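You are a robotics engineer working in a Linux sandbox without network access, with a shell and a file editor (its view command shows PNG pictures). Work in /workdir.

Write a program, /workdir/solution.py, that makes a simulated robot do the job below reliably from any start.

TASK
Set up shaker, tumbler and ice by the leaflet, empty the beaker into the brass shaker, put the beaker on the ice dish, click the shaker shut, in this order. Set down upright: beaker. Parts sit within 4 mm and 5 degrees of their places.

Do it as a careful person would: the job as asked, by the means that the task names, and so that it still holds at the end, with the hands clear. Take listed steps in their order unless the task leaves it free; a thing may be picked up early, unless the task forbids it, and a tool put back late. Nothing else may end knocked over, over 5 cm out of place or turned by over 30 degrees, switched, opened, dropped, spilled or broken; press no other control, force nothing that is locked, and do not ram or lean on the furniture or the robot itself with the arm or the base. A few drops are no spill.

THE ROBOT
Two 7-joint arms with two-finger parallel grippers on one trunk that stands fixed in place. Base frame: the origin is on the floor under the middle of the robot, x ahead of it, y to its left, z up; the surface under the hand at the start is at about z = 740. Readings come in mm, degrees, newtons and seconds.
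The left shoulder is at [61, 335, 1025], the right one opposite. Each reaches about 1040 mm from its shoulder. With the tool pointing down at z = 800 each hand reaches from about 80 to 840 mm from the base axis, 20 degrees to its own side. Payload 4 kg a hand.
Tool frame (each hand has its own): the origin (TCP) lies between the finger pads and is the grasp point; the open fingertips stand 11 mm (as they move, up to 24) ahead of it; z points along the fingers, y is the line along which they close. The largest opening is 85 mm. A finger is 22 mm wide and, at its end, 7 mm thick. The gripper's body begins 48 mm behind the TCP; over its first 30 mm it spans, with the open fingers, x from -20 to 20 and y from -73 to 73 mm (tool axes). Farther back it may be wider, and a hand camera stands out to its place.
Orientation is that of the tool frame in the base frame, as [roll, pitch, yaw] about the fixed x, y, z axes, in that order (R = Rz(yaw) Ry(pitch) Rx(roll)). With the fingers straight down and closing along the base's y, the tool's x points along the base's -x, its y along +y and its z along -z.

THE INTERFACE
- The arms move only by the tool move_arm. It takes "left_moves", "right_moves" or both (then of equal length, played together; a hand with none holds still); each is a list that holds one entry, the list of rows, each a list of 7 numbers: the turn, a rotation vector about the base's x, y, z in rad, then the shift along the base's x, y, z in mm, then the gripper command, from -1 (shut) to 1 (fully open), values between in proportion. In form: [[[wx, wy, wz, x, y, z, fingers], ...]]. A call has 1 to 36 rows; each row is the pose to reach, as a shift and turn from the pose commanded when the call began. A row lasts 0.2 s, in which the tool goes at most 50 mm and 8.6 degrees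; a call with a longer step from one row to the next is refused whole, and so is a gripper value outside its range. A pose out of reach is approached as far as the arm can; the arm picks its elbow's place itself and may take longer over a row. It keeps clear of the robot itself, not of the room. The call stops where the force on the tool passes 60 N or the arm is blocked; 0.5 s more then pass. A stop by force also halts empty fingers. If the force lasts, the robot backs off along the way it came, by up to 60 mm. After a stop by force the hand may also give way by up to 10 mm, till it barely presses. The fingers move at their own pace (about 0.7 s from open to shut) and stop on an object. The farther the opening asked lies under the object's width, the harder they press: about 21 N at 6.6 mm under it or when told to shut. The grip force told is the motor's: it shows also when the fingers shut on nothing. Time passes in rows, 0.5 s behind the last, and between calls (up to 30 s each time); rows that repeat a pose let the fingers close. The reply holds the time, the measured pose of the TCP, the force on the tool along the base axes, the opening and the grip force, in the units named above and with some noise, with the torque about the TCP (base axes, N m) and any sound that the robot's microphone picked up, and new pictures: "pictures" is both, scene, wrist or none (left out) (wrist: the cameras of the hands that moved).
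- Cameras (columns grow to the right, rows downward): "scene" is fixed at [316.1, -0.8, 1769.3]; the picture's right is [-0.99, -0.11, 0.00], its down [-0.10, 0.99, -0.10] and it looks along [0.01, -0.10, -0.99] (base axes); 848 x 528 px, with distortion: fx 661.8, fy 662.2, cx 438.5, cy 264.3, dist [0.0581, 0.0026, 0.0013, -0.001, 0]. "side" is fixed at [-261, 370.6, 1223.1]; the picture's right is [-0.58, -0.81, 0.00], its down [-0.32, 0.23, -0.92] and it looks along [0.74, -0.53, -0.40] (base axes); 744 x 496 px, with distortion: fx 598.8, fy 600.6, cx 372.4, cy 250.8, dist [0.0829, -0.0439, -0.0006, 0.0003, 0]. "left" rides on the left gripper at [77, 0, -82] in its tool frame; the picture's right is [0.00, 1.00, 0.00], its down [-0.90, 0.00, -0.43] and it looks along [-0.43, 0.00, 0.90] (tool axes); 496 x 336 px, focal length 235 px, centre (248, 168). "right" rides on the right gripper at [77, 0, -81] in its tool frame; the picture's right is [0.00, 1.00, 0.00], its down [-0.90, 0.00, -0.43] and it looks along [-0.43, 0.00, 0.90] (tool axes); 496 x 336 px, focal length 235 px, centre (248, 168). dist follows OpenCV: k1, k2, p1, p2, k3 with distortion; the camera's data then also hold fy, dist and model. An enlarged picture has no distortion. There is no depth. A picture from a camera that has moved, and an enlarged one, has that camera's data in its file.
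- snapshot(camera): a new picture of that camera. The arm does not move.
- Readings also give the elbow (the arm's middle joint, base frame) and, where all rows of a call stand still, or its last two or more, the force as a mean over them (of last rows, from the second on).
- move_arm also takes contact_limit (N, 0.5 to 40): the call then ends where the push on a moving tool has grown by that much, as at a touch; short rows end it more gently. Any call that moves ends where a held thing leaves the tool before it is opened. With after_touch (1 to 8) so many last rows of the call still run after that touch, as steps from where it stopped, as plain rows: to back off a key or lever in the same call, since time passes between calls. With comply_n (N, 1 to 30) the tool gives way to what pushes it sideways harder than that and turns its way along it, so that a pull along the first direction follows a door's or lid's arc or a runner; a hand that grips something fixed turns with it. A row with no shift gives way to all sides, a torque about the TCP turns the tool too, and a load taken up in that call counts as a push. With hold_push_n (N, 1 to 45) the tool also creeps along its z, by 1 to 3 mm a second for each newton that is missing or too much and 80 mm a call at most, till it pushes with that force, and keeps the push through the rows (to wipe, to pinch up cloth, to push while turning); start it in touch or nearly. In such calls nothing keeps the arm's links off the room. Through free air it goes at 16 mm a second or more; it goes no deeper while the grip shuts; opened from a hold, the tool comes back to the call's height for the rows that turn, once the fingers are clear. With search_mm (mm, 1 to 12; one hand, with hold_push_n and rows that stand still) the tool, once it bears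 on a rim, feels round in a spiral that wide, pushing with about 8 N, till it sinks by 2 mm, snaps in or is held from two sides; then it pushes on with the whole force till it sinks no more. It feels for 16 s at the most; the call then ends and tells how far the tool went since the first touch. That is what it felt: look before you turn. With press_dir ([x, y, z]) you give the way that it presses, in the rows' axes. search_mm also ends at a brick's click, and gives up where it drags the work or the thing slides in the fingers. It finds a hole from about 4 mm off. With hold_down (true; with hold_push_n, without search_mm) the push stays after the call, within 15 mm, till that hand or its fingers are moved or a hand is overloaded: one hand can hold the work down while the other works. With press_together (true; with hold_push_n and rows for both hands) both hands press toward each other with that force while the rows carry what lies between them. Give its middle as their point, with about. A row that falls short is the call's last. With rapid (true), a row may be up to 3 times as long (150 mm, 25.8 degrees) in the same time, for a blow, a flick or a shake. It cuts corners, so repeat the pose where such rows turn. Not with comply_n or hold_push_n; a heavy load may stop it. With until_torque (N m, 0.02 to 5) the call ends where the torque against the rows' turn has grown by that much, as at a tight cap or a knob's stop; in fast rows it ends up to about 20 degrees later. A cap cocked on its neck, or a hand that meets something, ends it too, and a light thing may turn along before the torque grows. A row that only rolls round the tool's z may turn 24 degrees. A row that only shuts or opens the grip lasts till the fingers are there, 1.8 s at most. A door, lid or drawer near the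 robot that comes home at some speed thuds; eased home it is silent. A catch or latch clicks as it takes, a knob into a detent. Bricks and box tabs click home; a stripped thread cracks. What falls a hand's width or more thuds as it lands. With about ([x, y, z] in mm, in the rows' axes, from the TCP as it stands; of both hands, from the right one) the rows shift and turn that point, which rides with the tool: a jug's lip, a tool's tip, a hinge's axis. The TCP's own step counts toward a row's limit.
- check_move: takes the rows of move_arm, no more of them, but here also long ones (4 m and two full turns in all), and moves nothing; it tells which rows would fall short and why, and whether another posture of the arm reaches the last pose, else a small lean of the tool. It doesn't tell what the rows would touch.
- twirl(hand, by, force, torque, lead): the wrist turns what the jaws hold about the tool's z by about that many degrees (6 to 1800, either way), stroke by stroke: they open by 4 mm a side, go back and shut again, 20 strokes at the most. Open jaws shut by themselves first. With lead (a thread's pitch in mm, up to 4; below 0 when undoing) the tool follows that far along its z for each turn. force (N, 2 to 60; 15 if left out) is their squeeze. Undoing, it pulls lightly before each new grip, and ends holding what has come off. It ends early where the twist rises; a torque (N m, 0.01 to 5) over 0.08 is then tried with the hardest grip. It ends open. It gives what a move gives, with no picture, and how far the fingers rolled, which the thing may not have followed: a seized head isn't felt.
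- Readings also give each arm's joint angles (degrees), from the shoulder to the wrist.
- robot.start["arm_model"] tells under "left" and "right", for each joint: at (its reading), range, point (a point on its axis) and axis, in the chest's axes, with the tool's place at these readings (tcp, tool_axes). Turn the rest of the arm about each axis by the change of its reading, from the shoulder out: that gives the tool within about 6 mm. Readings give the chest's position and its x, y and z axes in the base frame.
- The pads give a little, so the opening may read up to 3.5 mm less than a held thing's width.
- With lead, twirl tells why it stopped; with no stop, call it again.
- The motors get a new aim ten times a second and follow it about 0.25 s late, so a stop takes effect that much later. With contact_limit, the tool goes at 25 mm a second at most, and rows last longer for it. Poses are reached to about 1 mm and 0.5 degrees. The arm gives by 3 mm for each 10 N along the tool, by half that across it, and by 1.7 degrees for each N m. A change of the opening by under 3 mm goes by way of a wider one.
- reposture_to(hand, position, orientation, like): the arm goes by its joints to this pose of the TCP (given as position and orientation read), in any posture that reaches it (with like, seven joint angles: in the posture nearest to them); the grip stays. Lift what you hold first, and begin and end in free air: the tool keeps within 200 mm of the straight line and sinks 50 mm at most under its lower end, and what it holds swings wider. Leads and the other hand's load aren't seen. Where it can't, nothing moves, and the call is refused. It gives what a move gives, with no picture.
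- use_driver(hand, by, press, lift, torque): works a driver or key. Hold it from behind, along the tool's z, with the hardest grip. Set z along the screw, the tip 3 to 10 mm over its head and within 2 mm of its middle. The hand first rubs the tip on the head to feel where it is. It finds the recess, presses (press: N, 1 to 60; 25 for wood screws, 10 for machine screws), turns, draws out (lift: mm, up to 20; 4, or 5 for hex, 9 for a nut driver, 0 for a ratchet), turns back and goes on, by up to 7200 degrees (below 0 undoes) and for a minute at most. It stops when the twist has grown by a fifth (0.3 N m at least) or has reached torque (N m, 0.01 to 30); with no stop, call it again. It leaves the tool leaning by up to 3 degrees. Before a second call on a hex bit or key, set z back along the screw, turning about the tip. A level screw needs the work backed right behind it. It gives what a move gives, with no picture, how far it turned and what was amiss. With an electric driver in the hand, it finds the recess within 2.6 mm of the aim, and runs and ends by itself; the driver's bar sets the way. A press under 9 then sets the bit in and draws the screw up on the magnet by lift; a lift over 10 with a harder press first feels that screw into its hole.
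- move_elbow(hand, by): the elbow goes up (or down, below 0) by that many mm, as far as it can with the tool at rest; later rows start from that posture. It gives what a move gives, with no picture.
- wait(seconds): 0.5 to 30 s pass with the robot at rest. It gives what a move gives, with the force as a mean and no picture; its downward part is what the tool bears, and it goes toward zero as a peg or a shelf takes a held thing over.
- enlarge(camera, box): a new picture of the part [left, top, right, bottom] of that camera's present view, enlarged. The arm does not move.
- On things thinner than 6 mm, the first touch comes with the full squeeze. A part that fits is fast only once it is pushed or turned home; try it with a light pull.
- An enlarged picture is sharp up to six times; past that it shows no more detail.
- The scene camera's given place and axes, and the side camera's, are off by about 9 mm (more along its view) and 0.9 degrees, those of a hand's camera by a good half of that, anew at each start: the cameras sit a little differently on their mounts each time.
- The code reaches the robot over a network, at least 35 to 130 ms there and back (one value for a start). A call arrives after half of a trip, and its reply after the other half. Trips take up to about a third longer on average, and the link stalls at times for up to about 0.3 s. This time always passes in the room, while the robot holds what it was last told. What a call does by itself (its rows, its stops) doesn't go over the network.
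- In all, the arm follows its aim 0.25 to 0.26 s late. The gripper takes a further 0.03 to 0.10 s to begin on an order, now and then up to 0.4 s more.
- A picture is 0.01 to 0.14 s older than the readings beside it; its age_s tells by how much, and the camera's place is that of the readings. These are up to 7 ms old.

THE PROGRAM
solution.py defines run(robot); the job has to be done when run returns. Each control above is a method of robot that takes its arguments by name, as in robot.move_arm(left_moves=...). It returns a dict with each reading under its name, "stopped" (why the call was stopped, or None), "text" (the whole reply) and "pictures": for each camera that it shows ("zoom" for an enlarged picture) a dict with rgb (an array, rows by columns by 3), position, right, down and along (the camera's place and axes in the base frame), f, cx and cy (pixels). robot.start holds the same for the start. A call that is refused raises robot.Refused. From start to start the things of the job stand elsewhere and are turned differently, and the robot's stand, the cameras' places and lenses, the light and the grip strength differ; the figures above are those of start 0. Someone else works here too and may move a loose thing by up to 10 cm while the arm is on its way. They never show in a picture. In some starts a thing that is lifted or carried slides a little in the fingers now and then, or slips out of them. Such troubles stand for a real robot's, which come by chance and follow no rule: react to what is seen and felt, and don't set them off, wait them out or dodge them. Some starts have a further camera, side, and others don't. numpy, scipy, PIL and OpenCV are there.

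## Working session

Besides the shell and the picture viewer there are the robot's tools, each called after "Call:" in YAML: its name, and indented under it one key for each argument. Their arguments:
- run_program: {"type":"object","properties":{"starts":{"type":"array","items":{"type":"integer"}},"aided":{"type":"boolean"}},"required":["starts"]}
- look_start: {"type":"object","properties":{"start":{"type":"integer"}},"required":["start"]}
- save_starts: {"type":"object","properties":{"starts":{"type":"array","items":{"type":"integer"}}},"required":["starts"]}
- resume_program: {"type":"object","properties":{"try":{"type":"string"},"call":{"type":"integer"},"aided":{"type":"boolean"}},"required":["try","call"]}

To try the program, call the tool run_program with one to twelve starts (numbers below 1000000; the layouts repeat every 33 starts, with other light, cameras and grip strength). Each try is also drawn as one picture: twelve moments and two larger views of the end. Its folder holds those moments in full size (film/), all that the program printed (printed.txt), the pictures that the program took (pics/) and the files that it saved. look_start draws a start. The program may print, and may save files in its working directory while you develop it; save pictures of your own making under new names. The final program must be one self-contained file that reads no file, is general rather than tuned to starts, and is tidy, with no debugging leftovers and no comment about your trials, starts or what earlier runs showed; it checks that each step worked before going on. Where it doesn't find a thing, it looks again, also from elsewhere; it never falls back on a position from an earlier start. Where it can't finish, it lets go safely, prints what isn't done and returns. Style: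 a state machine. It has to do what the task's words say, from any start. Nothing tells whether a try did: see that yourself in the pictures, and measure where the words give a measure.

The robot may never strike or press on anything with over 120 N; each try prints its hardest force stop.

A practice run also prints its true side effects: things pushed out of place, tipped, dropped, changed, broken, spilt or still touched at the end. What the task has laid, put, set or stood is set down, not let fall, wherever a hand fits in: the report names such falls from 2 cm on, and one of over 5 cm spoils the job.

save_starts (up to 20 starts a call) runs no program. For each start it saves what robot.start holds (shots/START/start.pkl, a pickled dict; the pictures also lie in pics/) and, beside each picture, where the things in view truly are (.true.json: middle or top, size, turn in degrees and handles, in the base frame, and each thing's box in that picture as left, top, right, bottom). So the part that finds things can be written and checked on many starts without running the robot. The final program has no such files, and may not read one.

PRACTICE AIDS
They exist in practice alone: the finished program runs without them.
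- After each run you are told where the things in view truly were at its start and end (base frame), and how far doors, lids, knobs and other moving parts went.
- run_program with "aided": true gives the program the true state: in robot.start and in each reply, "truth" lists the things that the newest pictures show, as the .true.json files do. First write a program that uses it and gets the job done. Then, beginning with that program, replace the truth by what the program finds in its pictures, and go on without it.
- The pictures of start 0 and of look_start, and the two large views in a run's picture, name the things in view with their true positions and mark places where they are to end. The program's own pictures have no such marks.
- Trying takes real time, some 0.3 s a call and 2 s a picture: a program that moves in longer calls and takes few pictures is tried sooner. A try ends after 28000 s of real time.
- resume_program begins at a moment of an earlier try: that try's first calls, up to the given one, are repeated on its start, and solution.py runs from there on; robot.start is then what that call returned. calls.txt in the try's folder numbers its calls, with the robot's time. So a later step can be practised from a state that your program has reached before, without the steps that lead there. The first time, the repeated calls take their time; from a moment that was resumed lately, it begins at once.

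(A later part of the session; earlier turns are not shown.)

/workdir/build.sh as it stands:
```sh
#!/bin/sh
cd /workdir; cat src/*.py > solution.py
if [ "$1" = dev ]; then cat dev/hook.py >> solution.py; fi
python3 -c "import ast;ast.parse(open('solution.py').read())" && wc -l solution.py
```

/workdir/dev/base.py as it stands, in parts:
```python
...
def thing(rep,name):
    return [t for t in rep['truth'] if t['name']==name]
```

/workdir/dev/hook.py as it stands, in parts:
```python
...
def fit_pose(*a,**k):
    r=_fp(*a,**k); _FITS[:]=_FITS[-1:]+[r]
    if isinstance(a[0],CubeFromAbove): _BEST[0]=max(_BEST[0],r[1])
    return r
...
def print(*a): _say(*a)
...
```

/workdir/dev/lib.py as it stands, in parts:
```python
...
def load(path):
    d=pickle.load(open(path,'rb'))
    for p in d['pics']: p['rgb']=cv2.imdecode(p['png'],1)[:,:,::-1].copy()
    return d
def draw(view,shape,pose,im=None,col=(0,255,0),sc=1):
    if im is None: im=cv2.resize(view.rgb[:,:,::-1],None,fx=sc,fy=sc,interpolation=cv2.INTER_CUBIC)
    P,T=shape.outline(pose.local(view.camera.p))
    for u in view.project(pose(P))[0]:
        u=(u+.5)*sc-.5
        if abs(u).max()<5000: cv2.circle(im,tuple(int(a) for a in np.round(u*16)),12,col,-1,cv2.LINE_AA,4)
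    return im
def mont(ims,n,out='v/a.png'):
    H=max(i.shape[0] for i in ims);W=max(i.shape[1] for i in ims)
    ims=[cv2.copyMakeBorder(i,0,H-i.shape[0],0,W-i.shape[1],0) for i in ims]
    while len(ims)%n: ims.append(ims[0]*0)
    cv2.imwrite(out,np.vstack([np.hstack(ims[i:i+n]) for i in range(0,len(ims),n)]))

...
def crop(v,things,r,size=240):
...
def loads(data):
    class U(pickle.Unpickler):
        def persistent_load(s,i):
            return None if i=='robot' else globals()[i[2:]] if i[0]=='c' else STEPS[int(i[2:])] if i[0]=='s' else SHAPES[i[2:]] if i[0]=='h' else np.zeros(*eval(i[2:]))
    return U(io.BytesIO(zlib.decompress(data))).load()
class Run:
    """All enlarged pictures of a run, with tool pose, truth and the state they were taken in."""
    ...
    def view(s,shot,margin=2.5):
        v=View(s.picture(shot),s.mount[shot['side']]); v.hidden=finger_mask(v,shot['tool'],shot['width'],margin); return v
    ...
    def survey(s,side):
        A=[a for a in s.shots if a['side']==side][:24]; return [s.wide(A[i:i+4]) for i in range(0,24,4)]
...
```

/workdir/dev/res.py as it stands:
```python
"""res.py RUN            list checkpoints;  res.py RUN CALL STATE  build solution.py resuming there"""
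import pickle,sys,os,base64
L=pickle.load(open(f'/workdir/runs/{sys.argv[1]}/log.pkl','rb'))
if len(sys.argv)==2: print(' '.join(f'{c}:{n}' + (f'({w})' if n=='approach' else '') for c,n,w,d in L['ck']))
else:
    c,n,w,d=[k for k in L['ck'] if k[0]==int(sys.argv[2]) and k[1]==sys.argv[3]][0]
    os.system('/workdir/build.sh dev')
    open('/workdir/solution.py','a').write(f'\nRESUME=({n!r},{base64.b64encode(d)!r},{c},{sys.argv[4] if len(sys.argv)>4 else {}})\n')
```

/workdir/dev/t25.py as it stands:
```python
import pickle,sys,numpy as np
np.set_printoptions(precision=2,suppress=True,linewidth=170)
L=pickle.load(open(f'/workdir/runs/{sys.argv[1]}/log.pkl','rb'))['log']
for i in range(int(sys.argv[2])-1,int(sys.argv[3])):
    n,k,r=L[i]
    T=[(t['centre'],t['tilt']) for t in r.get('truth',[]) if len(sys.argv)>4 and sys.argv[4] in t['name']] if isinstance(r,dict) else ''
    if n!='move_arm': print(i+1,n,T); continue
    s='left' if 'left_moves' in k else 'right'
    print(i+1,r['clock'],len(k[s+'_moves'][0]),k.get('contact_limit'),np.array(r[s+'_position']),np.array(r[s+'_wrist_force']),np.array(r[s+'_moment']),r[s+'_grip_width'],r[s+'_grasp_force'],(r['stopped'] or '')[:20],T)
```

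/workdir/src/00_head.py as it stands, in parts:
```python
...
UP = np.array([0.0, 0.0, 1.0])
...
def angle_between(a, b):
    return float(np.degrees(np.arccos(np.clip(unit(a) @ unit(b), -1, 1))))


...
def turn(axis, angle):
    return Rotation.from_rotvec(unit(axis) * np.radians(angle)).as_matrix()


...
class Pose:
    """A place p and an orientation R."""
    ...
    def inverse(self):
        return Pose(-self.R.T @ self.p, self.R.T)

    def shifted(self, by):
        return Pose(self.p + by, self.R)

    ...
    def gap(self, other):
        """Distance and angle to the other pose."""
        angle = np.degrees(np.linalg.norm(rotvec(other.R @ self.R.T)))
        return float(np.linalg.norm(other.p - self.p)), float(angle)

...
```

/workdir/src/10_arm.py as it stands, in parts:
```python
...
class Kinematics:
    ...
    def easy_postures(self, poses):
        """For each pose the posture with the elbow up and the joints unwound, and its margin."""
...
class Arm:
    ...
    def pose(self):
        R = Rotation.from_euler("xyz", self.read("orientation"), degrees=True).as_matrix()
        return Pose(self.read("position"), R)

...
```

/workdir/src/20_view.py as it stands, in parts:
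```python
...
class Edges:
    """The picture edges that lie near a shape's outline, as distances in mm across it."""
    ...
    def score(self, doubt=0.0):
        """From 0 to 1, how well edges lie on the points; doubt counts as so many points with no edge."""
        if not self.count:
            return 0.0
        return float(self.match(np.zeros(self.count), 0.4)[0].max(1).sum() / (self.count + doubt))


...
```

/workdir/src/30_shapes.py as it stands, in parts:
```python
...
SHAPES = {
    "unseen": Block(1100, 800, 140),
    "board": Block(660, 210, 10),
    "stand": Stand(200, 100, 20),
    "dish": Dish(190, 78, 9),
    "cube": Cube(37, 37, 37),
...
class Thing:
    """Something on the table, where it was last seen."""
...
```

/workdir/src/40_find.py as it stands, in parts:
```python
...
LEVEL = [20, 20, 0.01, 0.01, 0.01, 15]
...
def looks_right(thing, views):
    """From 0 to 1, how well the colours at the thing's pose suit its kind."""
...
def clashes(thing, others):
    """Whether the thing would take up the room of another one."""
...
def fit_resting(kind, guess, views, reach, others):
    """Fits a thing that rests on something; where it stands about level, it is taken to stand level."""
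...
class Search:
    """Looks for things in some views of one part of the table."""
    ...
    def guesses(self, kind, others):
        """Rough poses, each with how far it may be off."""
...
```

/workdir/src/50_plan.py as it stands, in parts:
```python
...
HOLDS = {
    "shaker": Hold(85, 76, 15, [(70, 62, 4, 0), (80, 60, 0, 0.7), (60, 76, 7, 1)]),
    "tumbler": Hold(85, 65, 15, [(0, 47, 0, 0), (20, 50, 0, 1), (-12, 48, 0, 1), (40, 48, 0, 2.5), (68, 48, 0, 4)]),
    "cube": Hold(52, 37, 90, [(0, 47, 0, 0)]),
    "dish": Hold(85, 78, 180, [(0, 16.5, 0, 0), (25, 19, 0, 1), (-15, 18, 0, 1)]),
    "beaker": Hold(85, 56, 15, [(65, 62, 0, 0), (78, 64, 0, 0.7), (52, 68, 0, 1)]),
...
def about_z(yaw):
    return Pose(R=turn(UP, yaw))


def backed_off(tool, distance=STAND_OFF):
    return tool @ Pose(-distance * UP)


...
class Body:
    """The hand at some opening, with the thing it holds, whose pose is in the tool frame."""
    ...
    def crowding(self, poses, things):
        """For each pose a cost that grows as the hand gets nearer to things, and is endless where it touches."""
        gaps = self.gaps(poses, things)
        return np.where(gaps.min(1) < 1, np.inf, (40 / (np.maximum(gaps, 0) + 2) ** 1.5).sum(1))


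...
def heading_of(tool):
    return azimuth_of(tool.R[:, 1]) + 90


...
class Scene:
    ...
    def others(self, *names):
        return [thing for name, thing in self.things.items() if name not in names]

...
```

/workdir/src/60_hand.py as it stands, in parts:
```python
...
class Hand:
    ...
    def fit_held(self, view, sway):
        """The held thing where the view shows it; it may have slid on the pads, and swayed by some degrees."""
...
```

```bash
cd /workdir && cut -c1-260 runs/027_start98/log.txt | head -70; python3 dev/res.py 027_start98
```

```text
   check: left hand would fall short: row 8, 9, 10 (row 8: joint 6, 7 at its end (1 is at the shoulder); short by 27.0 mm and 137.0 degrees; another posture of 
   reposture left
   check: right hand would fall short: row 7, 8, 9, 10 (row 7: joint 6, 7 at its end (1 is at the shoulder); short by 11.0 mm and 109.0 degrees; another posture
   reposture right
calib right [-3.2  1.4 -0.2] [ 0.5 -0.2 -0.5] [ 518.6 -120.3  750. ] 90.13
calib left [-2.4 -1.1 -2.1] [-0.3  0.1  0.3] [ 517.9 -120.   750. ] 89.96
[81s #82] stock stand 1.00 [ 518. -120.  760.] t0 | leaflet 0.60 [ 795. -202.  806.] t0 | dish 0.75 [456. 107. 754.] t0 | shaker 0.54 [724.  68. 777.] t87 | beaker 0.64 [615. 245. 796.] t0 | lid 0.58 [ 605. -337.  779.] t0 | strainer 0.68 [ 395. -173.  759.] t
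[111s #91] ice [(0.57, 'err[0.6 0.5 0.5] t0/0 y-0'), (0.56, 'err[0.2 0.1 0.5] t0/0 y1'), (0.53, 'err[ 0.6 -0.7  0.5] t0/0 y1')]
[121s #93] choose tumbler right grip [ 0.  0. 47.] head -0 lean 12
  #96 hover 0.60 moved [-1.1 -0.3 -0. ] err[-0.7 -0.2  0.2] t12/12
  #101 held 0.65 w64.5 prior err[-0.7 -0.5  0.1] t12/12 fit err[-0.4 -0.9 -2. ] t12/12
  #104 held 0.71 w64.5 prior err[ 0.4 -0.1 -2.1] t0/0 fit err[ 0.6  0.6 -1.7] t0/0
     base stand 0.49 [-0.3 -0.2  0. ] err[-0.4 -0.2  0. ] t0/0
  #108 down [ 0.6  0.9 -1.4] head 0 miss 0 [-0.6  0.7  0.3]
   reposture right
[162s #118]  check 0.70 off [ 0.5  0.4 -0. ] err[ 1.1  0.3 -0.4] t0/0 free 0.75 err[ 0.6 -0.1 -0.3] t1/0
Done: the tumbler in the small well
Trouble: there is no room to handle the shaker
[183s #138] stock stand 1.00 [ 518. -120.  760.] t0 | leaflet 0.60 [ 795. -202.  806.] t0 | dish 0.75 [456. 107. 754.] t0 | beaker 0.64 [615. 245. 796.] t0 | lid 0.58 [ 605. -337.  779.] t0 | strainer 0.68 [ 395. -173.  759.] t11 | cap 0.55 [ 436. -393.  762.]
Trouble: there is no room to handle the shaker
[202s #156] stock stand 1.00 [ 518. -120.  760.] t0 | leaflet 0.60 [ 795. -202.  806.] t0 | dish 0.75 [456. 107. 754.] t0 | beaker 0.64 [615. 245. 796.] t0 | lid 0.58 [ 605. -337.  779.] t0 | strainer 0.68 [ 395. -173.  759.] t11 | cap 0.55 [ 436. -393.  762.]
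[202s #156] choose shaker left grip [ 0.  0. 60.] head -3 lean 30
  #159 hover 0.56 moved [0.2 0.4 0. ] err[ 1.4 -0.4 -0.2] t86/87
Trouble: the arm cannot rise
   reposture left
[232s #181] stock stand 1.00 [ 518. -120.  760.] t0 | leaflet 0.60 [ 795. -202.  806.] t0 | dish 0.75 [456. 107. 754.] t0 | beaker 0.64 [615. 245. 796.] t0 | lid 0.58 [ 605. -337.  779.] t0 | strainer 0.68 [ 395. -173.  759.] t11 | cap 0.55 [ 436. -393.  762.]
Trouble: there is no room to handle the shaker
[252s #199] stock stand 1.00 [ 518. -120.  760.] t0 | leaflet 0.60 [ 795. -202.  806.] t0 | dish 0.75 [456. 107. 754.] t0 | beaker 0.64 [615. 245. 796.] t0 | lid 0.58 [ 605. -337.  779.] t0 | strainer 0.68 [ 395. -173.  759.] t11 | cap 0.55 [ 436. -393.  762.]
Trouble: there is no room to handle the shaker
[272s #217] stock stand 1.00 [ 518. -120.  760.] t0 | leaflet 0.60 [ 795. -202.  806.] t0 | dish 0.75 [456. 107. 754.] t0 | beaker 0.64 [615. 245. 796.] t0 | lid 0.58 [ 605. -337.  779.] t0 | strainer 0.68 [ 395. -173.  759.] t11 | cap 0.55 [ 436. -393.  762.]
[272s #217] choose shaker left grip [ 0.  0. 60.] head -3 lean 30
  #220 hover 0.58 moved [-0.1  0.6  0. ] err[ 1.3 -0.  -0.2] t86/87
Trouble: the arm cannot rise
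   reposture left
[302s #242] stock stand 1.00 [ 518. -120.  760.] t0 | leaflet 0.60 [ 795. -202.  806.] t0 | dish 0.75 [456. 107. 754.] t0 | beaker 0.64 [615. 245. 796.] t0 | lid 0.58 [ 605. -337.  779.] t0 | strainer 0.68 [ 395. -173.  759.] t11 | cap 0.55 [ 436. -393.  762.]
Trouble: there is no room to handle the shaker
[322s #260] stock stand 1.00 [ 518. -120.  760.] t0 | leaflet 0.60 [ 795. -202.  806.] t0 | dish 0.75 [456. 107. 754.] t0 | beaker 0.64 [615. 245. 796.] t0 | lid 0.58 [ 605. -337.  779.] t0 | strainer 0.68 [ 395. -173.  759.] t11 | cap 0.55 [ 436. -393.  762.]
[322s #260] choose shaker left grip [ 0.  0. 60.] head -3 lean 30
   reposture left
Trouble: there is no clear way
Not done: the shaker in the large well; the first cube in the shaker; the second cube in the shaker; the third cube in the tumbler; the ice dish lying level; the beaker emptied into the shaker and stood on the dish; the strainer in the shaker; the lid clicked 
91:choose 93:approach(tumbler) 96:grasp 100:carry 105:let_down 108:release 110:check 118:choose 118:look_again 138:choose 138:look_again 156:choose 156:approach(shaker) 161:recover 161:look_again 181:choose 181:look_again 199:choose 199:look_again 217:choose 217:approach(shaker) 222:recover 222:look_again 242:choose 242:look_again 260:choose 260:approach(shaker) 262:finish
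```

```bash
cd /workdir && ls runs/027_start98 runs/027_start98/film; ls runs/027_start98/pics | wc -l
```

```text
runs/027_start98:
calls.txt
film
film.png
log.pkl
log.txt
pics
printed.txt
solution.py

runs/027_start98/film:
00_0s.png
01_32s.png
02_53s.png
03_73s.png
04_107s.png
05_133s.png
06_149s.png
07_180s.png
08_214s.png
09_252s.png
10_298s.png
11_338s.png
294
```

View /workdir/runs/027_start98/film/08_214s.png

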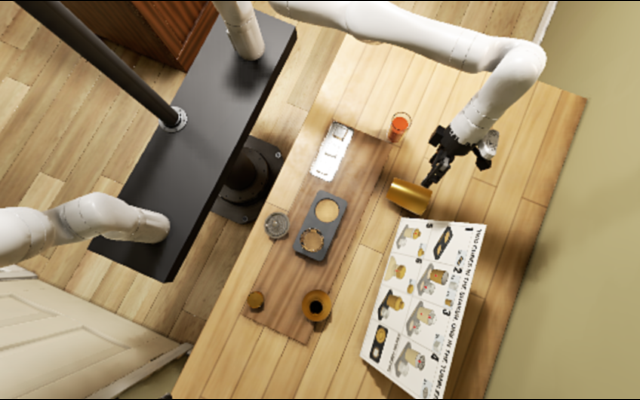

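```bash
cd /workdir && python3 dev/t25.py 027_start98 156 166 | cut -c1-300; cat > dev/t50.py <<'E'
from lib import *
r=Run('027_start98')
ck=[c for c in r.ck if c[0]==156 and c[1]=='approach'][0]
j=loads(ck[3])
for n,t in j.scene.things.items(): print(n,t.centre,t.pose.axis, t.pose.yaw)
for h in (j.left,j.right):
    print(h.arm.side,h.arm.kinematics.shoulder,h.arm.kinematics.low,h.arm.kinematics.high)
    hold=HOLDS['shaker']; thing=j.scene['shaker']
    for grip,cost in hold.grips:
        grips=[about_z(y)@grip for y in hold.yaws]; picks=[thing.pose@g for g in grips]
        things=j.scene.others('shaker')
        cr=Body(85).crowding(picks,things)
        for y,p,c in zip(hold.yaws,picks,cr):
            if np.isfinite(c):
                ms=[h.arm.kinematics.easy_postures([a])[1][0] for a in (p,backed_off(p),p.shifted(100*UP))]
                print(' ',grip.p,y,f'head {heading_of(p):.0f} lean {angle_between(p.axis,-UP):.0f}',p.axis,f'{c:.1f}',np.array(ms))
E
cd /workdir && PYTHONPATH=dev python3 dev/t50.py
```

```text
156 enlarge []
157 check_move []
158 211.1 13 None [733.4 103.  883.5] [-0.2  0.   0. ] [-0.01  0.02 -0.02] 85.2 0.0  []
159 enlarge []
160 212.8 10 None [733.4 103.3 935. ] [ 0.1 -0.3 -0.3] [ 0.   -0.03 -0.02] 85.2 0.1  []
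161 213.8 3 None [731.2 103.9 947.3] [-0.2  0.1  0.7] [-0.01 -0.01  0.03] 85.2 0.1  []
162 217.5 8 None [ 480.4  287.1 1044.2] [ 0.2 -0.3 -0.5] [ 0.02 -0.03  0.01] 85.2 0.1  []
163 reposture_to []
164 check_move []
165 224.7 7 None [648.6  54.2 967.9] [ 0.6 -0.1 -0.3] [-0.01  0.02  0.01] 85.2 0.1  []
166 enlarge []Traceback (most recent call last):
  File "/workdir/dev/t50.py", line 1, in <module>
    from lib import *
  File "/workdir/dev/lib.py", line 2, in <module>
    for _f in sorted(glob.glob('/workdir/src/*.py')): exec(compile(open(_f).read(),_f,'exec'))
                                                      ~~~~^^^^^^^^^^^^^^^^^^^^^^^^^^^^^^^^^^^^
  File "/workdir/src/00_head.py", line 7, in <module>
    import cv2
ModuleNotFoundError: No module named 'cv2'
```

```bash
cd /workdir && python3 dev/t50.py
```

```text
stand [ 517.59 -120.18  760.  ] [-0. -0.  1.] 89.9585326382085
board [ 517.59 -120.18  745.  ] [-0. -0.  1.] 89.9585326382085
leaflet [ 794.76 -202.11  806.25] [ 0. -0.  1.] 5.229271852252281
dish [455.95 107.01 754.5 ] [ 0. -0.  1.] 90.098891194927
beaker [615.3  244.86 795.65] [-0. -0.  1.] 0.10308801529204356
lid [ 604.59 -337.25  779.  ] [-0.  0.  1.] -0.03476012037740919
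strainer [ 394.65 -173.4   759.09] [-0.2  -0.    0.98] -0.014273300221733643
cap [ 435.86 -393.22  761.85] [0. 0. 1.] 0.0009955823665524597
cube 1 [455.59 108.54 772.49] [0. 0. 1.] 3.64164505215367
cube 2 [455.2   46.05 772.48] [-0. -0.  1.] -0.28256118667342933
cube 3 [455.59 169.33 772.51] [ 0. -0.  1.] -1.9167566850867408
tumbler [ 518.1  -173.74  793.55] [ 0. -0.  1.] 89.96339466385801
shaker [724.2   68.77 776.79] [ 1.   -0.01  0.06] -0.07878358927272129
left [  62.9  334.9 1024.9] [-175. -126. -175.    2. -175. -117. -175.] [175. 126. 175. 145. 175. 117. 175.]
  [-3.76  0.   63.37] 0 head -1 lean 16 [-0.28  0.   -0.96] 4.2 [-348.1  -394.49 -347.22]
  [-3.76  0.   63.37] 330 head -3 lean 33 [-0.3  -0.47 -0.83] 3.7 [-311.43 -355.86 -304.63]
  [-3.76  0.   63.37] 345 head -2 lean 22 [-0.29 -0.24 -0.93] 1.6 [-323.6  -366.74 -323.1 ]
  [ 0.  0. 60.] 0 head -1 lean 6 [-0.11  0.   -0.99] 1.4 [ -53.8  -233.84 -208.36]
  [ 0.  0. 60.] 15 head 0 lean 16 [-0.11  0.26 -0.96] 3.2 [-268.34 -310.67 -266.82]
  [ 0.  0. 60.] 330 head -3 lean 30 [-0.12 -0.49 -0.86] 6.3 [14.51  8.56  7.52]
  [ 0.  0. 60.] 345 head -2 lean 16 [-0.12 -0.25 -0.96] 1.7 [  4.25 -11.65  -6.19]
  [-6.06  0.   79.5 ] 330 head -3 lean 39 [-0.46 -0.43 -0.78] 2.8 [-489.93 -550.73 -486.06]
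  [-6.06  0.   79.5 ] 345 head -2 lean 30 [-0.45 -0.22 -0.87] 1.8 [-471.39 -527.9  -469.27]
right [  60.7 -335.  1024.9] [-175. -126. -175.    2. -175. -117. -175.] [175. 126. 175. 145. 175. 117. 175.]
  [-3.76  0.   63.37] 0 head -1 lean 16 [-0.28  0.   -0.96] 4.2 [-507.53 -536.6  -499.98]
  [-3.76  0.   63.37] 330 head -3 lean 33 [-0.3  -0.47 -0.83] 3.7 [-547.35 -600.23 -536.82]
  [-3.76  0.   63.37] 345 head -2 lean 22 [-0.29 -0.24 -0.93] 1.6 [-528.29 -569.83 -519.64]
  [ 0.  0. 60.] 0 head -1 lean 6 [-0.11  0.   -0.99] 1.4 [-428.56 -436.19 -419.91]
  [ 0.  0. 60.] 15 head 0 lean 16 [-0.11  0.26 -0.96] 3.2 [-382.47 -367.57 -375.81]
  [ 0.  0. 60.] 330 head -3 lean 30 [-0.12 -0.49 -0.86] 6.3 [-490.86 -532.57 -477.93]
  [ 0.  0. 60.] 345 head -2 lean 16 [-0.12 -0.25 -0.96] 1.7 [-463.58 -489.53 -452.8 ]
  [-6.06  0.   79.5 ] 330 head -3 lean 39 [-0.46 -0.43 -0.78] 2.8 [-617.81 -678.56 -608.62]
  [-6.06  0.   79.5 ] 345 head -2 lean 30 [-0.45 -0.22 -0.87] 1.8 [-609.73 -663.15 -602.5 ]
```

```bash
cd /workdir && cat > dev/t51.py <<'E'
import json,glob,numpy as np
for s in range(33):
    T={}
    for f in glob.glob(f'shots/{s}/pics/*.true.json')+glob.glob(f'shots/{s}/*.true.json'):
        d=json.load(open(f)); d=d if isinstance(d,list) else d.get('things',d)
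        for t in d: T[t['name']]=t
    if not T: print(s,'none'); continue
    g=lambda n:(f"{np.round(T[n]['centre']).astype(int).tolist()} y{T[n].get('yaw')} t{T[n].get('tilt')}" if n in T else '-')
    print(s,'stand',np.round(T['slate stand']['centre'][:2]).astype(int).tolist() if 'slate stand' in T else '-','sh',g('brass shaker'),'tu',g('low tumbler'),'dish',g('ice dish'))
E
python3 dev/t51.py
```

```text
0 stand [368, -120] sh [547, -8, 798] y24.0 t57 tu [433, -392, 786] y-104.0 t0 dish [305, 108, 754] y-90.0 t0
1 stand [518, -70] sh [664, 113, 799] y-101.0 t0 tu [621, -96, 786] y-165.0 t0 dish [455, 158, 754] y-90.0 t0
2 stand [368, -70] sh [464, 136, 809] y110.0 t0 tu [347, -232, 786] y63.0 t0 dish [305, 158, 754] y-90.0 t0
3 stand [468, -70] sh [645, 126, 777] y-90.0 t87 tu [594, -229, 782] y24.0 t14 dish [405, 158, 754] y-90.0 t0
4 stand [518, -70] sh [589, 127, 809] y177.0 t0 tu [662, -194, 776] y-158.0 t0 dish [455, 158, 754] y-90.0 t0
5 stand [418, -70] sh [619, 143, 777] y106.0 t87 tu [573, -270, 776] y57.0 t0 dish [355, 158, 754] y-90.0 t0
6 stand [518, -70] sh [663, 41, 799] y-82.0 t0 tu [647, -237, 781] y-47.0 t12 dish [464, 116, 754] y12.0 t0
7 stand [468, -20] sh [551, 149, 809] y178.0 t0 tu [596, -110, 782] y-122.0 t13 dish [381, 145, 754] y-176.0 t0
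8 stand [418, -20] sh [466, 160, 809] y-90.0 t0 tu [478, -263, 786] y-90.0 t0 dish [342, 367, 744] y173.0 t0
9 stand [418, -70] sh [463, 92, 809] y2.0 t0 tu [493, -240, 786] y171.0 t0 dish [355, 158, 754] y-90.0 t0
10 stand - sh [566, 110, 809] y-90.0 t0 tu [655, -175, 776] y-68.0 t0 dish [455, 158, 754] y-90.0 t0
11 stand - sh [660, 181, 799] y-120.0 t0 tu [654, -140, 776] y-15.0 t0 dish [455, 208, 754] y-90.0 t0
12 stand [418, -170] sh [519, 39, 809] y-140.0 t0 tu [560, -319, 776] y-94.0 t0 dish [325, 89, 754] y-90.0 t0
13 stand [418, -20] sh [557, 178, 804] y-102.0 t11 tu [522, -145, 786] y171.0 t0 dish [355, 208, 754] y-90.0 t0
14 stand [468, -20] sh [601, 79, 804] y-105.0 t13 tu [624, -134, 776] y-147.0 t0 dish [431, 214, 754] y-173.0 t0
15 stand [518, -70] sh [592, 140, 809] y-89.0 t0 tu [655, -142, 776] y178.0 t0 dish [455, 158, 754] y-90.0 t0
16 stand - sh [684, -87, 777] y-98.0 t87 tu [656, -154, 781] y171.0 t10 dish [522, 77, 754] y-88.0 t0
17 stand [468, -120] sh [548, 72, 809] y-78.0 t0 tu [589, -284, 783] y107.0 t16 dish [425, 214, 754] y-82.0 t0
18 stand - sh [561, 45, 803] y39.0 t10 tu [570, -235, 776] y22.0 t0 dish [355, 158, 754] y-90.0 t0
19 stand [468, -70] sh [603, 116, 804] y177.0 t12 tu [588, -127, 783] y-19.0 t17 dish [405, 158, 754] y-90.0 t0
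20 stand [518, -170] sh [565, 25, 809] y-13.0 t0 tu [647, -269, 781] y103.0 t13 dish [455, 58, 754] y-90.0 t0
21 stand [468, -70] sh [608, 28, 804] y-164.0 t10 tu [593, -162, 782] y-23.0 t14 dish [405, 158, 754] y-90.0 t0
22 stand - sh [592, 204, 802] y-139.0 t48 tu [540, -73, 783] y-115.0 t15 dish [355, 258, 754] y-90.0 t0
23 stand [468, -120] sh [516, 60, 809] y-90.0 t0 tu [572, -201, 786] y95.0 t0 dish [349, 91, 752] y84.0 t9
24 stand - sh [602, 100, 804] y-66.0 t12 tu [593, -250, 782] y168.0 t14 dish [375, 166, 754] y-46.0 t0
25 stand [468, -120] sh [634, -19, 777] y84.0 t87 tu [421, -274, 786] y-10.0 t0 dish [405, 108, 754] y-90.0 t0
26 stand [368, 30] sh [518, 187, 799] y82.0 t0 tu [493, -10, 782] y-94.0 t14 dish [332, 271, 754] y-89.0 t0
27 stand [518, -70] sh [593, 106, 809] y-20.0 t0 tu [641, -156, 782] y-12.0 t15 dish [455, 158, 754] y-90.0 t0
28 stand [468, -70] sh [535, 116, 809] y-94.0 t0 tu [594, -235, 782] y-5.0 t14 dish [423, 169, 754] y97.0 t0
29 stand [418, -170] sh [612, 2, 777] y116.0 t87 tu [516, -258, 786] y176.0 t0 dish [342, 18, 754] y-5.0 t0
30 stand - sh [799, 102, 796] y87.0 t62 tu [748, -45, 781] y164.0 t12 dish [555, 208, 754] y-90.0 t0
31 stand [368, -20] sh [410, 186, 809] y-177.0 t0 tu [446, -191, 786] y-36.0 t0 dish [305, 208, 754] y-90.0 t0
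32 stand - sh [723, 69, 777] y89.0 t87 tu [648, -182, 781] y-135.0 t12 dish [455, 108, 754] y-90.0 t0
```

```bash
cd /workdir && for s in 66 71; do echo == $s; grep -v "^   check:\|reposture\|^calib" runs/027_start$s/log.txt | cut -c1-200 | awk '/Trouble/{for(i=NR-5;i<NR;i++)if(i>last&&i in L)print L[i]; print; last=NR; after=3; next} after>0{print; after--; last=NR} {L[NR]=$0}'; done
```

```text
== 66
  #212 held 0.70 w36.7 prior err[-0.4 -1.2 -2.4] t0/0 y0 fit err[-1.3 -1.8 -3.1] t0/0 y0
     base tumbler 0.59 [ 0.2 -0.2 -0. ] err[ 0.   0.5 -0.5] t0/0
  #217 down [ 0.5 -1.4  0.5] head 90 miss 0 [-0.4 -0.4  0.2]
[328s #223]  ice check [-0.4  0.4 -0. ] rim 0.81 best 0.52 true [(-1, 1, 784, 0)]
Done: the third cube in the tumbler
Trouble: the dish is not at its place
[333s #226]  check 0.30 off [-1.4 -2.4  0. ] err[-178.     1.5   -9.5] t0/0 free 0.28 err[-177.9   -1.3  -20.4] t12/0
[351s #246] stock stand 1.00 [ 368. -118.  760.] t0 | leaflet 0.19 [ 651. -113.  806.] t0 | beaker 0.60 [453. 150. 806.] t0 | lid 0.66 [ 316. -299.  779.] t0 | strainer 0.65 [ 497. -148.  760.] t11 | 
Trouble: there is no room to handle the dish
[381s #268] stock stand 1.00 [ 368. -118.  760.] t0 | leaflet 0.19 [ 651. -113.  806.] t0 | beaker 0.60 [453. 150. 806.] t0 | lid 0.66 [ 316. -299.  779.] t0 | strainer 0.65 [ 497. -148.  760.] t11 | 
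[405s #276]  check 0.81 off [-0.1 -0.2  0. ] err[ 0.  -0.8  0.5] t0/0 free 0.84 err[-0.  -0.7  1.3] t1/0
Done: the ice dish lying level
== 71
[353s #235] choose beaker left grip [ 0.  0. 62.] head 255 lean 65
  #238 hover 0.62 moved [ 0.4 -0.4  0. ] err[ 0.3 -0.9 -1.2] t0/0
  #241 hover 0.58 moved [ 0.2 -0.9  0. ] err[ 0.  -1.4 -1.2] t0/0
  #246 held 0.69 w55.3 prior err[ 0.1 -1.3 -1. ] t0/0 fit err[-0.9 -0.3  0.7] t0/0
  pour 0 []
Trouble: there is no way to pour from this grip
  #248 held 0.65 w55.3 prior err[-0.4 -0.5  1.2] t0/0 fit err[-0.1 -0.5  1.1] t0/0
  #251 held 0.70 w55.3 prior err[0.4 0.5 0.9] t0/0 fit err[0.7 0.1 0.6] t1/0
  #254 down [-0.8 -0.2  1. ] head 261 miss 0 [ 0.6 -0.3 -2.5]
[531s #340]  check 0.76 off [ 0.5 -0.1  0. ] err[ 0.   0.8 -0.2] t0/0 free 0.77 err[ 0.   0.7 -0.2] t0/0
Done: the strainer in the shaker
[531s #340] choose lid right grip [ 0.  0. 62.] head 30 lean 9
  #343 hover 0.58 moved [-0.7 -0.1  0. ] err[-0.9  0.4  0.4] t9/9
  #348 held 0.00 w39.5 prior err[-4.7 -3.4 23.4] t9/2 fit err[-4.7 -3.4 23.4] t9/2
Trouble: the lid does not sit in the fingers as it should
   #349 stopped in row 1 (right hand): the held thing left the tool; the commanded pose is now the [] [ 548.2 -157.3  834.7] [-0.5  0.7  0.4] 0.0
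  #350 held 0.00 w0.0 prior err[-8.6 -3.8 26.8] t9/8 fit err[-8.6 -3.8 26.8] t9/8
Trouble: the lid slipped out of the fingers
[561s #371] stock stand 1.00 [417. -68. 760.] t0 | leaflet 0.55 [ 686. -124.  806.] t0 | cap 0.60 [ 414. -398.  762.] t1 | lid 0.66 [ 553. -153.  776.] t8
[561s #371] choose lid right grip [ 0.  0. 62.] head 1 lean 8
  #374 hover 0.59 moved [-0.3  0.2 -0. ] err[-0.1  0.5  1.3] t8/8
```

```bash
cd /workdir && for s in 88 91; do echo == $s; grep -v "^   check:\|reposture\|^calib" runs/027_start$s/log.txt | cut -c1-200 | awk '/Trouble/{for(i=NR-5;i<NR;i++)if(i>last&&i in L)print L[i]; print; last=NR; after=5; next} after>0{print; after--; last=NR} {L[NR]=$0}'; done
```

```text
== 88
[272s #183] choose cube 3 left grip [ 0.  0. 47.] head -85 lean 0
  #186 hover 0.58 moved [-0.2 -2.1 -0. ] err[ 0.1 -2.1  0.5] t0/0 y1
  #191 held 0.70 w36.8 prior err[-0.3 -2.1  0.3] t0/0 y0 fit err[-0.4  5.6  2. ] t21/0 y0
  #194 held 0.72 w36.8 prior err[ 0.4  4.9 -0.1] t0/21 y-0 fit err[ 1.6  4.8 -8.3] t8/21 y-0
     base shaker 0.56 [ 0.3  0.7 -0. ] err[ 0.6 -0.8 -0.5] t0/0
Trouble: the cube sits askew in the fingers
  #197 held 0.68 w36.8 prior err[ 1.5  5.4 -8.1] t8/21 y-0 fit err[-1.6  5.3 -9. ] t8/21 y-0
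  #200 held 0.68 w36.8 prior err[  3.8   1.5 -10.5] t0/29 y0 fit err[  6.    2.7 -10.4] t0/29 y0
  #203 down [ 1.5 -0.4 -4.6] head 184 miss 0 [0.2 0.  0.2]
[340s #227] stock stand 1.00 [416.  31. 760.] t0 | leaflet 0.47 [725.  -7. 806.] t0 | dish 0.70 [356. 257. 755.] t0 | beaker 0.64 [470. 404. 796.] t0 | lid 0.58 [ 355. -337.  776.] t7 | strainer 0.55 
[340s #227] choose cube 2 left grip [ 0.  0. 47.] head -1 lean 0
== 91
[403s #259]  check 0.70 off [-0.1 -1.1  0. ] err[ 1.2 -0.3 -0.3] t0/0 free 0.71 err[ 0.8 -0.9  0.1] t1/0
Done: the beaker emptied into the shaker and stood on the dish
[409s #261] choose strainer right grip [-0.  -3.9 36.5] head -90 lean 25
  #264 hover 0.39 moved [-1.5 -1.8  0. ] err[-0.1 -2.9 -8.4] t10/15
  #269 held 0.57 w15.8 prior err[ 0.  -2.2 -8.7] t10/16 fit err[0.7 0.6 0.4] t14/16
Trouble: there is no room to set the strainer down
  #271 held 0.61 w15.8 prior err[0.5 0.8 0.7] t14/16 fit err[0.5 0.8 0.8] t16/16
  #274 held 0.59 w15.8 prior err[-0.3  1.2  0.6] t0/0 fit err[-0.7  1.   0.8] t0/0
  #277 down [-0.4  1.3  0.8] head -76 miss 0 [0.4 0.  0.1]
[444s #297] stock stand 1.00 [ 468. -119.  760.] t0 | leaflet 0.34 [756. -55. 806.] t0 | lid 0.53 [334. -95. 774.] t8 | cap 0.59 [ 610. -201.  752.] t0 | strainer 0.66 [ 549. -429.  764.] t0
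[444s #297] choose strainer right grip [ 0.  0. 35.] head 14 lean 0
```

```bash
cd /workdir && grep "stock" runs/027_start66/log.txt | cut -c1-420; grep "stock" runs/027_start82/log.txt | head -1| cut -c1-420; cat > dev/t52.py <<'E'
from lib import *
import sys
r=Run(sys.argv[1])
V=r.survey('right')+r.survey('left')
j=loads(r.ck[0][3])
ims=[]
for v in V:
    im=draw(v,SHAPES['dish'],j.scene['dish'].pose)
    ims.append(cv2.resize(im,(496,336),interpolation=cv2.INTER_AREA))
mont(ims,3)
print(j.scene['dish'].pose.p,j.scene['dish'].pose.yaw,j.scene['dish'].score)
E
python3 dev/t52.py 027_start66
```

```text
[92s #86] stock stand 1.00 [ 368. -120.  760.] t0 | leaflet 0.19 [ 651. -113.  806.] t0 | dish 0.37 [128. 112. 744.] t0 | shaker 0.50 [548.  -8. 799.] t57 | beaker 0.60 [453. 150. 806.] t0 | lid 0.66 [ 316. -299.  779.] t0 | strainer 0.65 [ 497. -148.  760.] t11 | tumbler 0.62 [ 433. -391.  786.] t0 | cap 0.65 [ 215. -157.  752.] t0 | cube 1 0.55 [305.  48. 769.] t0 | cube 2 0.52 [304. 170. 769.] t0 | cube 3 0.50 [30
[351s #246] stock stand 1.00 [ 368. -118.  760.] t0 | leaflet 0.19 [ 651. -113.  806.] t0 | beaker 0.60 [453. 150. 806.] t0 | lid 0.66 [ 316. -299.  779.] t0 | strainer 0.65 [ 497. -148.  760.] t11 | cap 0.65 [ 215. -157.  752.] t0 | dish 0.56 [217.  28. 740.] t3
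[381s #268] stock stand 1.00 [ 368. -118.  760.] t0 | leaflet 0.19 [ 651. -113.  806.] t0 | beaker 0.60 [453. 150. 806.] t0 | lid 0.66 [ 316. -299.  779.] t0 | strainer 0.65 [ 497. -148.  760.] t11 | cap 0.65 [ 215. -157.  752.] t0 | dish 0.80 [305. 107. 755.] t0
[76s #82] stock stand 1.00 [ 518. -121.  760.] t0 | leaflet 0.30 [ 815. -125.  806.] t0 | dish 0.44 [520. 113. 755.] t0 | shaker 0.52 [684. -87. 778.] t87 | beaker 0.61 [607. 174. 806.] t0 | lid 0.62 [ 389. -141.  776.] t9 | strainer 0.66 [ 483. -493.  753.] t0 | tumbler 0.63 [ 656. -154.  782.] t10 | cap 0.61 [ 656. -350.  752.] t0 | cube 1 0.52 [455.  46. 768.] t0 | cube 2 0.48 [456. 109. 768.] t0 | cube 3 0.41 [45
[128.4  111.88 740.  ] 90.10395646752296 0.37037386496249375
```

View /workdir/v/a.png

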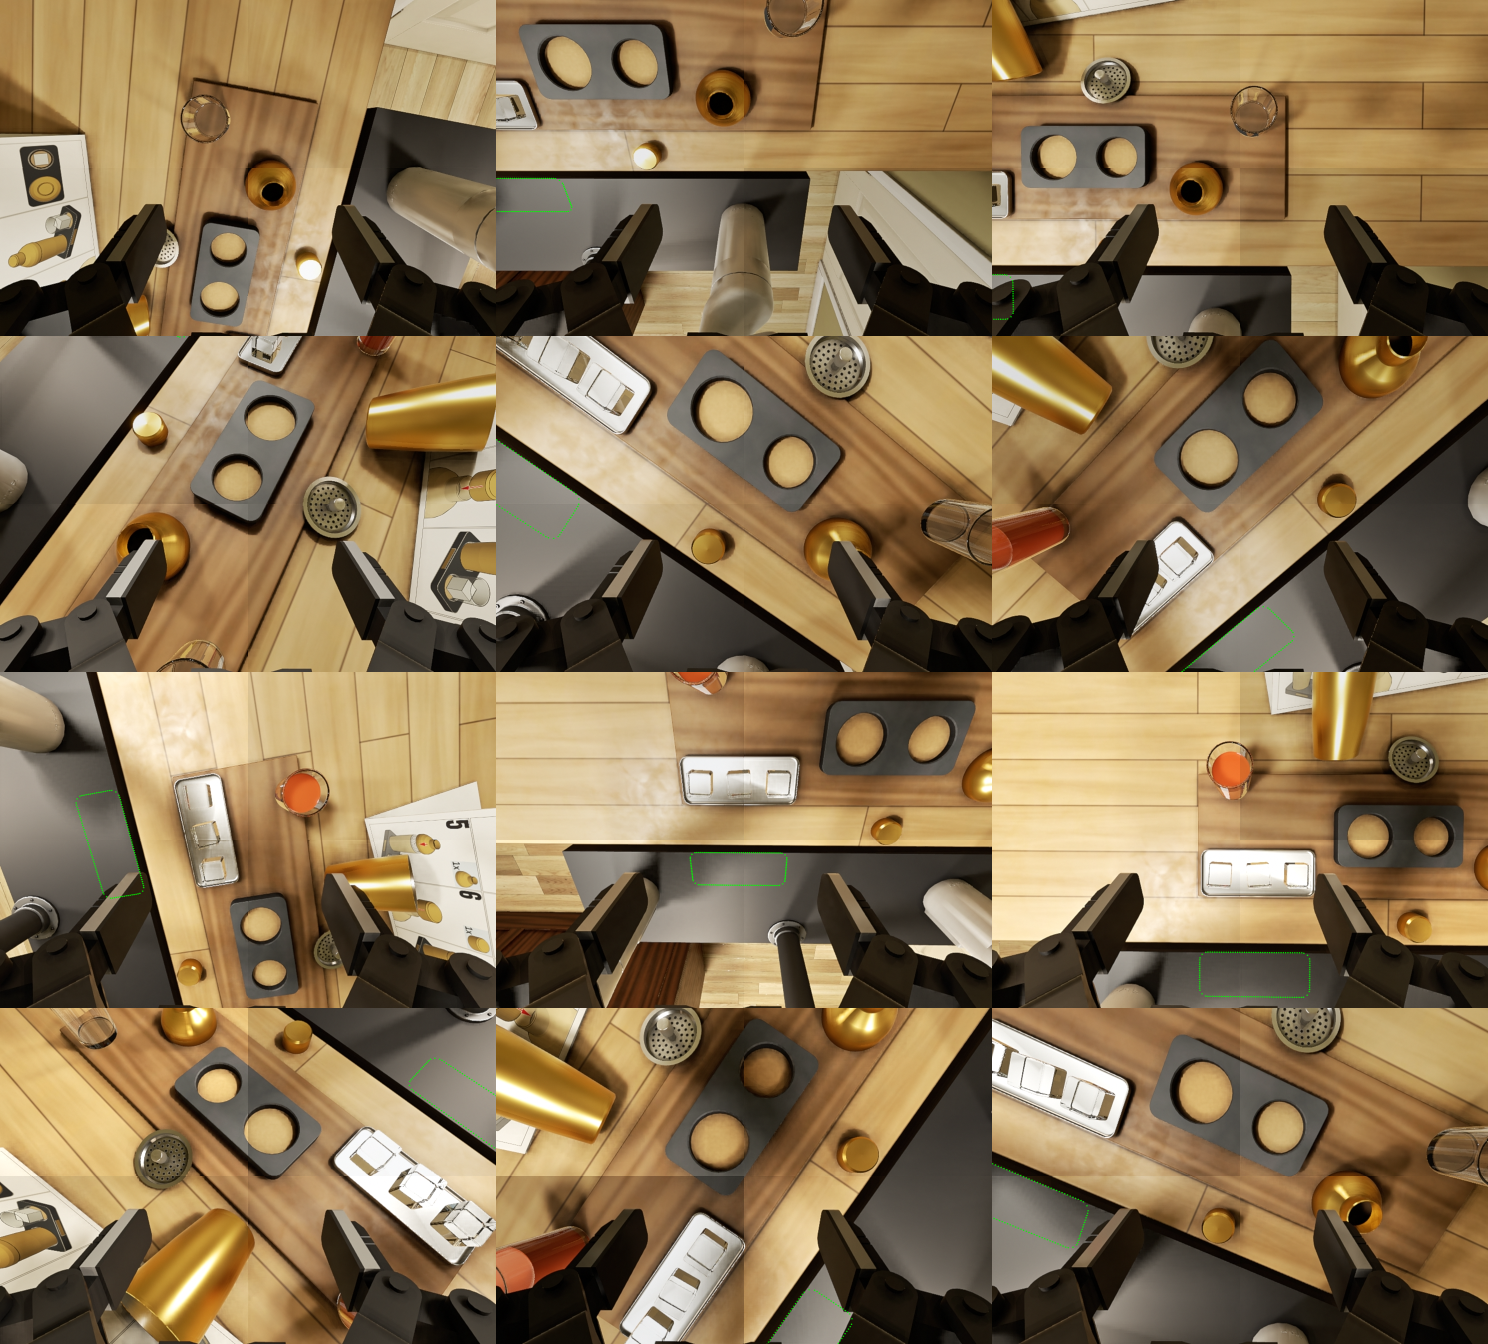

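```bash
cd /workdir && cat > dev/t53.py <<'E'
from lib import *
import sys
for name in sys.argv[1:]:
    r=Run(name)
    V=r.survey('right')+r.survey('left')
    j=loads(r.ck[0][3])
    others=[j.scene[n] for n in ('stand','board','leaflet')]
    s=Search(V,j.scene['stand'].pose.p+[50,0,0],np.array([290,480]))
    T=[t for sh in r.shots[:48] for t in sh['truth'] if t['name']=='ice dish'][:1]
    print(name,T[0]['centre'],T[0]['yaw'],T[0]['tilt'])
    for g,reach in s.guesses('dish',others):
        t=fit_resting('dish',g,V,reach,others)
        print('  ',g.p,round(g.yaw),clashes(Thing('dish',g),others),'->',t.pose.p,round(t.pose.yaw,1),round(t.pose.tilt),f'{t.score:.2f}',f'{looks_right(t,V):.2f}')
E
python3 dev/t53.py 027_start66 027_start82
```

```text
027_start66 [305.0, 108.0, 754.0] -90.0 0
   [131.64 340.27 740.  ] 90 False -> [127.12 341.94 729.33] 85.8 11 0.08 0.98
   [131.64 340.27 750.  ] 90 False -> [129.85 344.71 736.58] 84.5 11 0.08 0.97
   [131.64 308.27 740.  ] 90 False -> [123.84 307.82 725.41] 87.7 8 0.10 1.00
   [131.64 308.27 750.  ] 90 False -> [125.19 308.82 727.81] 87.1 8 0.10 1.00
   [131.64 172.27 740.  ] 90 False -> [128.23 176.85 740.  ] 90.1 0 0.38 1.00
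   [131.64 172.27 750.  ] 90 False -> [123.49 180.85 739.2 ] 89.5 10 0.31 1.00
   [131.64  96.27 740.  ] 90 False -> [128.44  92.26 740.  ] 90.2 0 0.39 1.00
   [131.64  96.27 750.  ] 90 False -> [128.44  92.25 740.  ] 90.2 0 0.39 1.00
027_start82 [522.0, 77.0, 754.0] -88.0 0
   [521.51  75.35 740.  ] 90 False -> [523.64  76.32 743.62] 92.2 6 0.28 1.00
   [521.51  75.35 750.  ] 90 False -> [522.51  76.71 749.2 ] 91.5 5 0.47 1.00
   [525.51  43.35 740.  ] 96 False -> [522.7   53.73 750.  ] 92.5 0 0.12 1.00
   [525.51  43.35 750.  ] 96 False -> [522.46  53.83 750.  ] 92.4 0 0.12 1.00
   [ 837.51 -240.65  740.  ] 108 True -> [ 842.25 -238.57  740.  ] 106.1 0 0.58 0.96
   [ 837.51 -240.65  750.  ] 108 True -> [ 841.35 -239.13  746.59] 103.6 7 0.54 0.91
   [521.51 107.35 740.  ] 90 False -> [522.32 114.35 743.08] 92.2 7 0.18 1.00
   [521.51 107.35 750.  ] 90 False -> [519.96 113.32 750.  ] 92.1 0 0.44 1.00
```

```bash
cd /workdir && cat > dev/t54.py <<'E'
from lib import *
import sys
r=Run(sys.argv[1])
V=r.survey('right')+r.survey('left')
T=[t for sh in r.shots[:48] for t in sh['truth'] if t['name']=='ice dish'][0]
t=Thing('dish',Pose([*T['centre'][:2],T['centre'][2]-4],turn(UP,T['yaw'])))
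ims=[crop(v,[t],125,330) for v in V]
ims=[i for i in ims if i is not None]
for v in V:
    print(f'{Edges(t.shape,t.pose,[v],2).score():.2f}',Edges(t.shape,t.pose,[v],2).count,end=' | ')
print(fit_pose(t.shape,t.pose,V,3,freedom=LEVEL)[0].p,fit_pose(t.shape,t.pose,V,3,freedom=LEVEL)[1])
mont(ims,4)
E
python3 dev/t54.py 027_start82
```

```text
0.00 0 | 0.41 42 | 0.24 39 | 0.41 71 | 0.54 106 | 0.22 54 | 0.46 124 | 0.51 124 | 0.43 124 | 0.56 59 | 0.50 75 | 0.55 58 | [521.52  75.46 750.  ] 0.533456928121638
```

View /workdir/v/a.png

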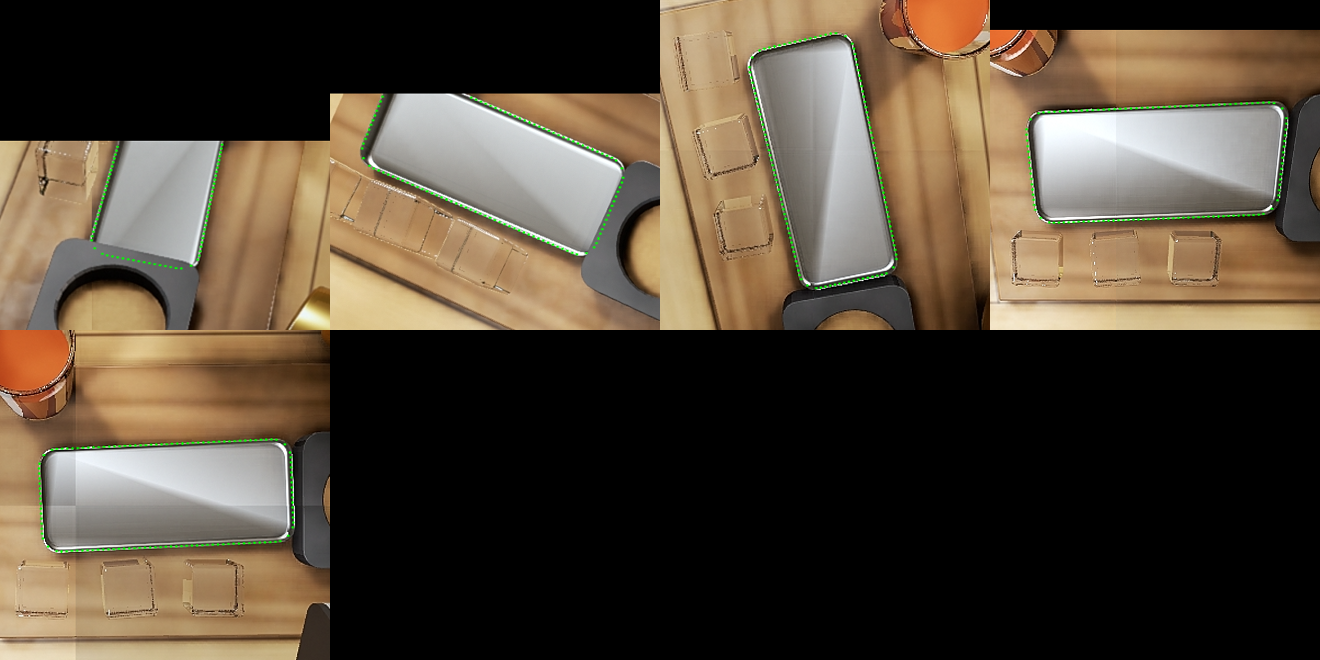

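```bash
cd /workdir && cat > dev/t55.py <<'E'
from lib import *
import sys
r=Run('027_start88')
ims=[]
for call in (191,194,197,200):
    sh=[s for s in r.shots if s['call']==call][0]
    v=r.view(sh); j=loads(sh['ck'][3]); h=j.hand
    v.told=sh['tool'].inverse()@v.told
    im=v.rgb[:,:,::-1].copy()
    im=draw(v,SHAPES['cube'],h.held.pose,im)
    if call==191:
        h.arm.link.reply={**h.arm.link.reply}
        a=h.fit_held(v,5); b=h.fit_held(v,0.01)
        print(a.score,a.pose.gap(h.held.pose),a.pose.p,b.score,b.pose.gap(h.held.pose),b.pose.p)
        ims.append(im); im=draw(v,SHAPES['cube'],a.pose,v.rgb[:,:,::-1].copy(),(0,0,255))
    if call!=197: ims.append(im)
mont(ims,2)
E
python3 dev/t55.py
```

```text
0.6998875662708269 (14.637322827835064, 20.835975034776475) [-14.26  -0.51  44.18] 0.642261882991389 (5.393259204269845, 5.604378328224383e-05) [-2.55  0.39 51.78]
```

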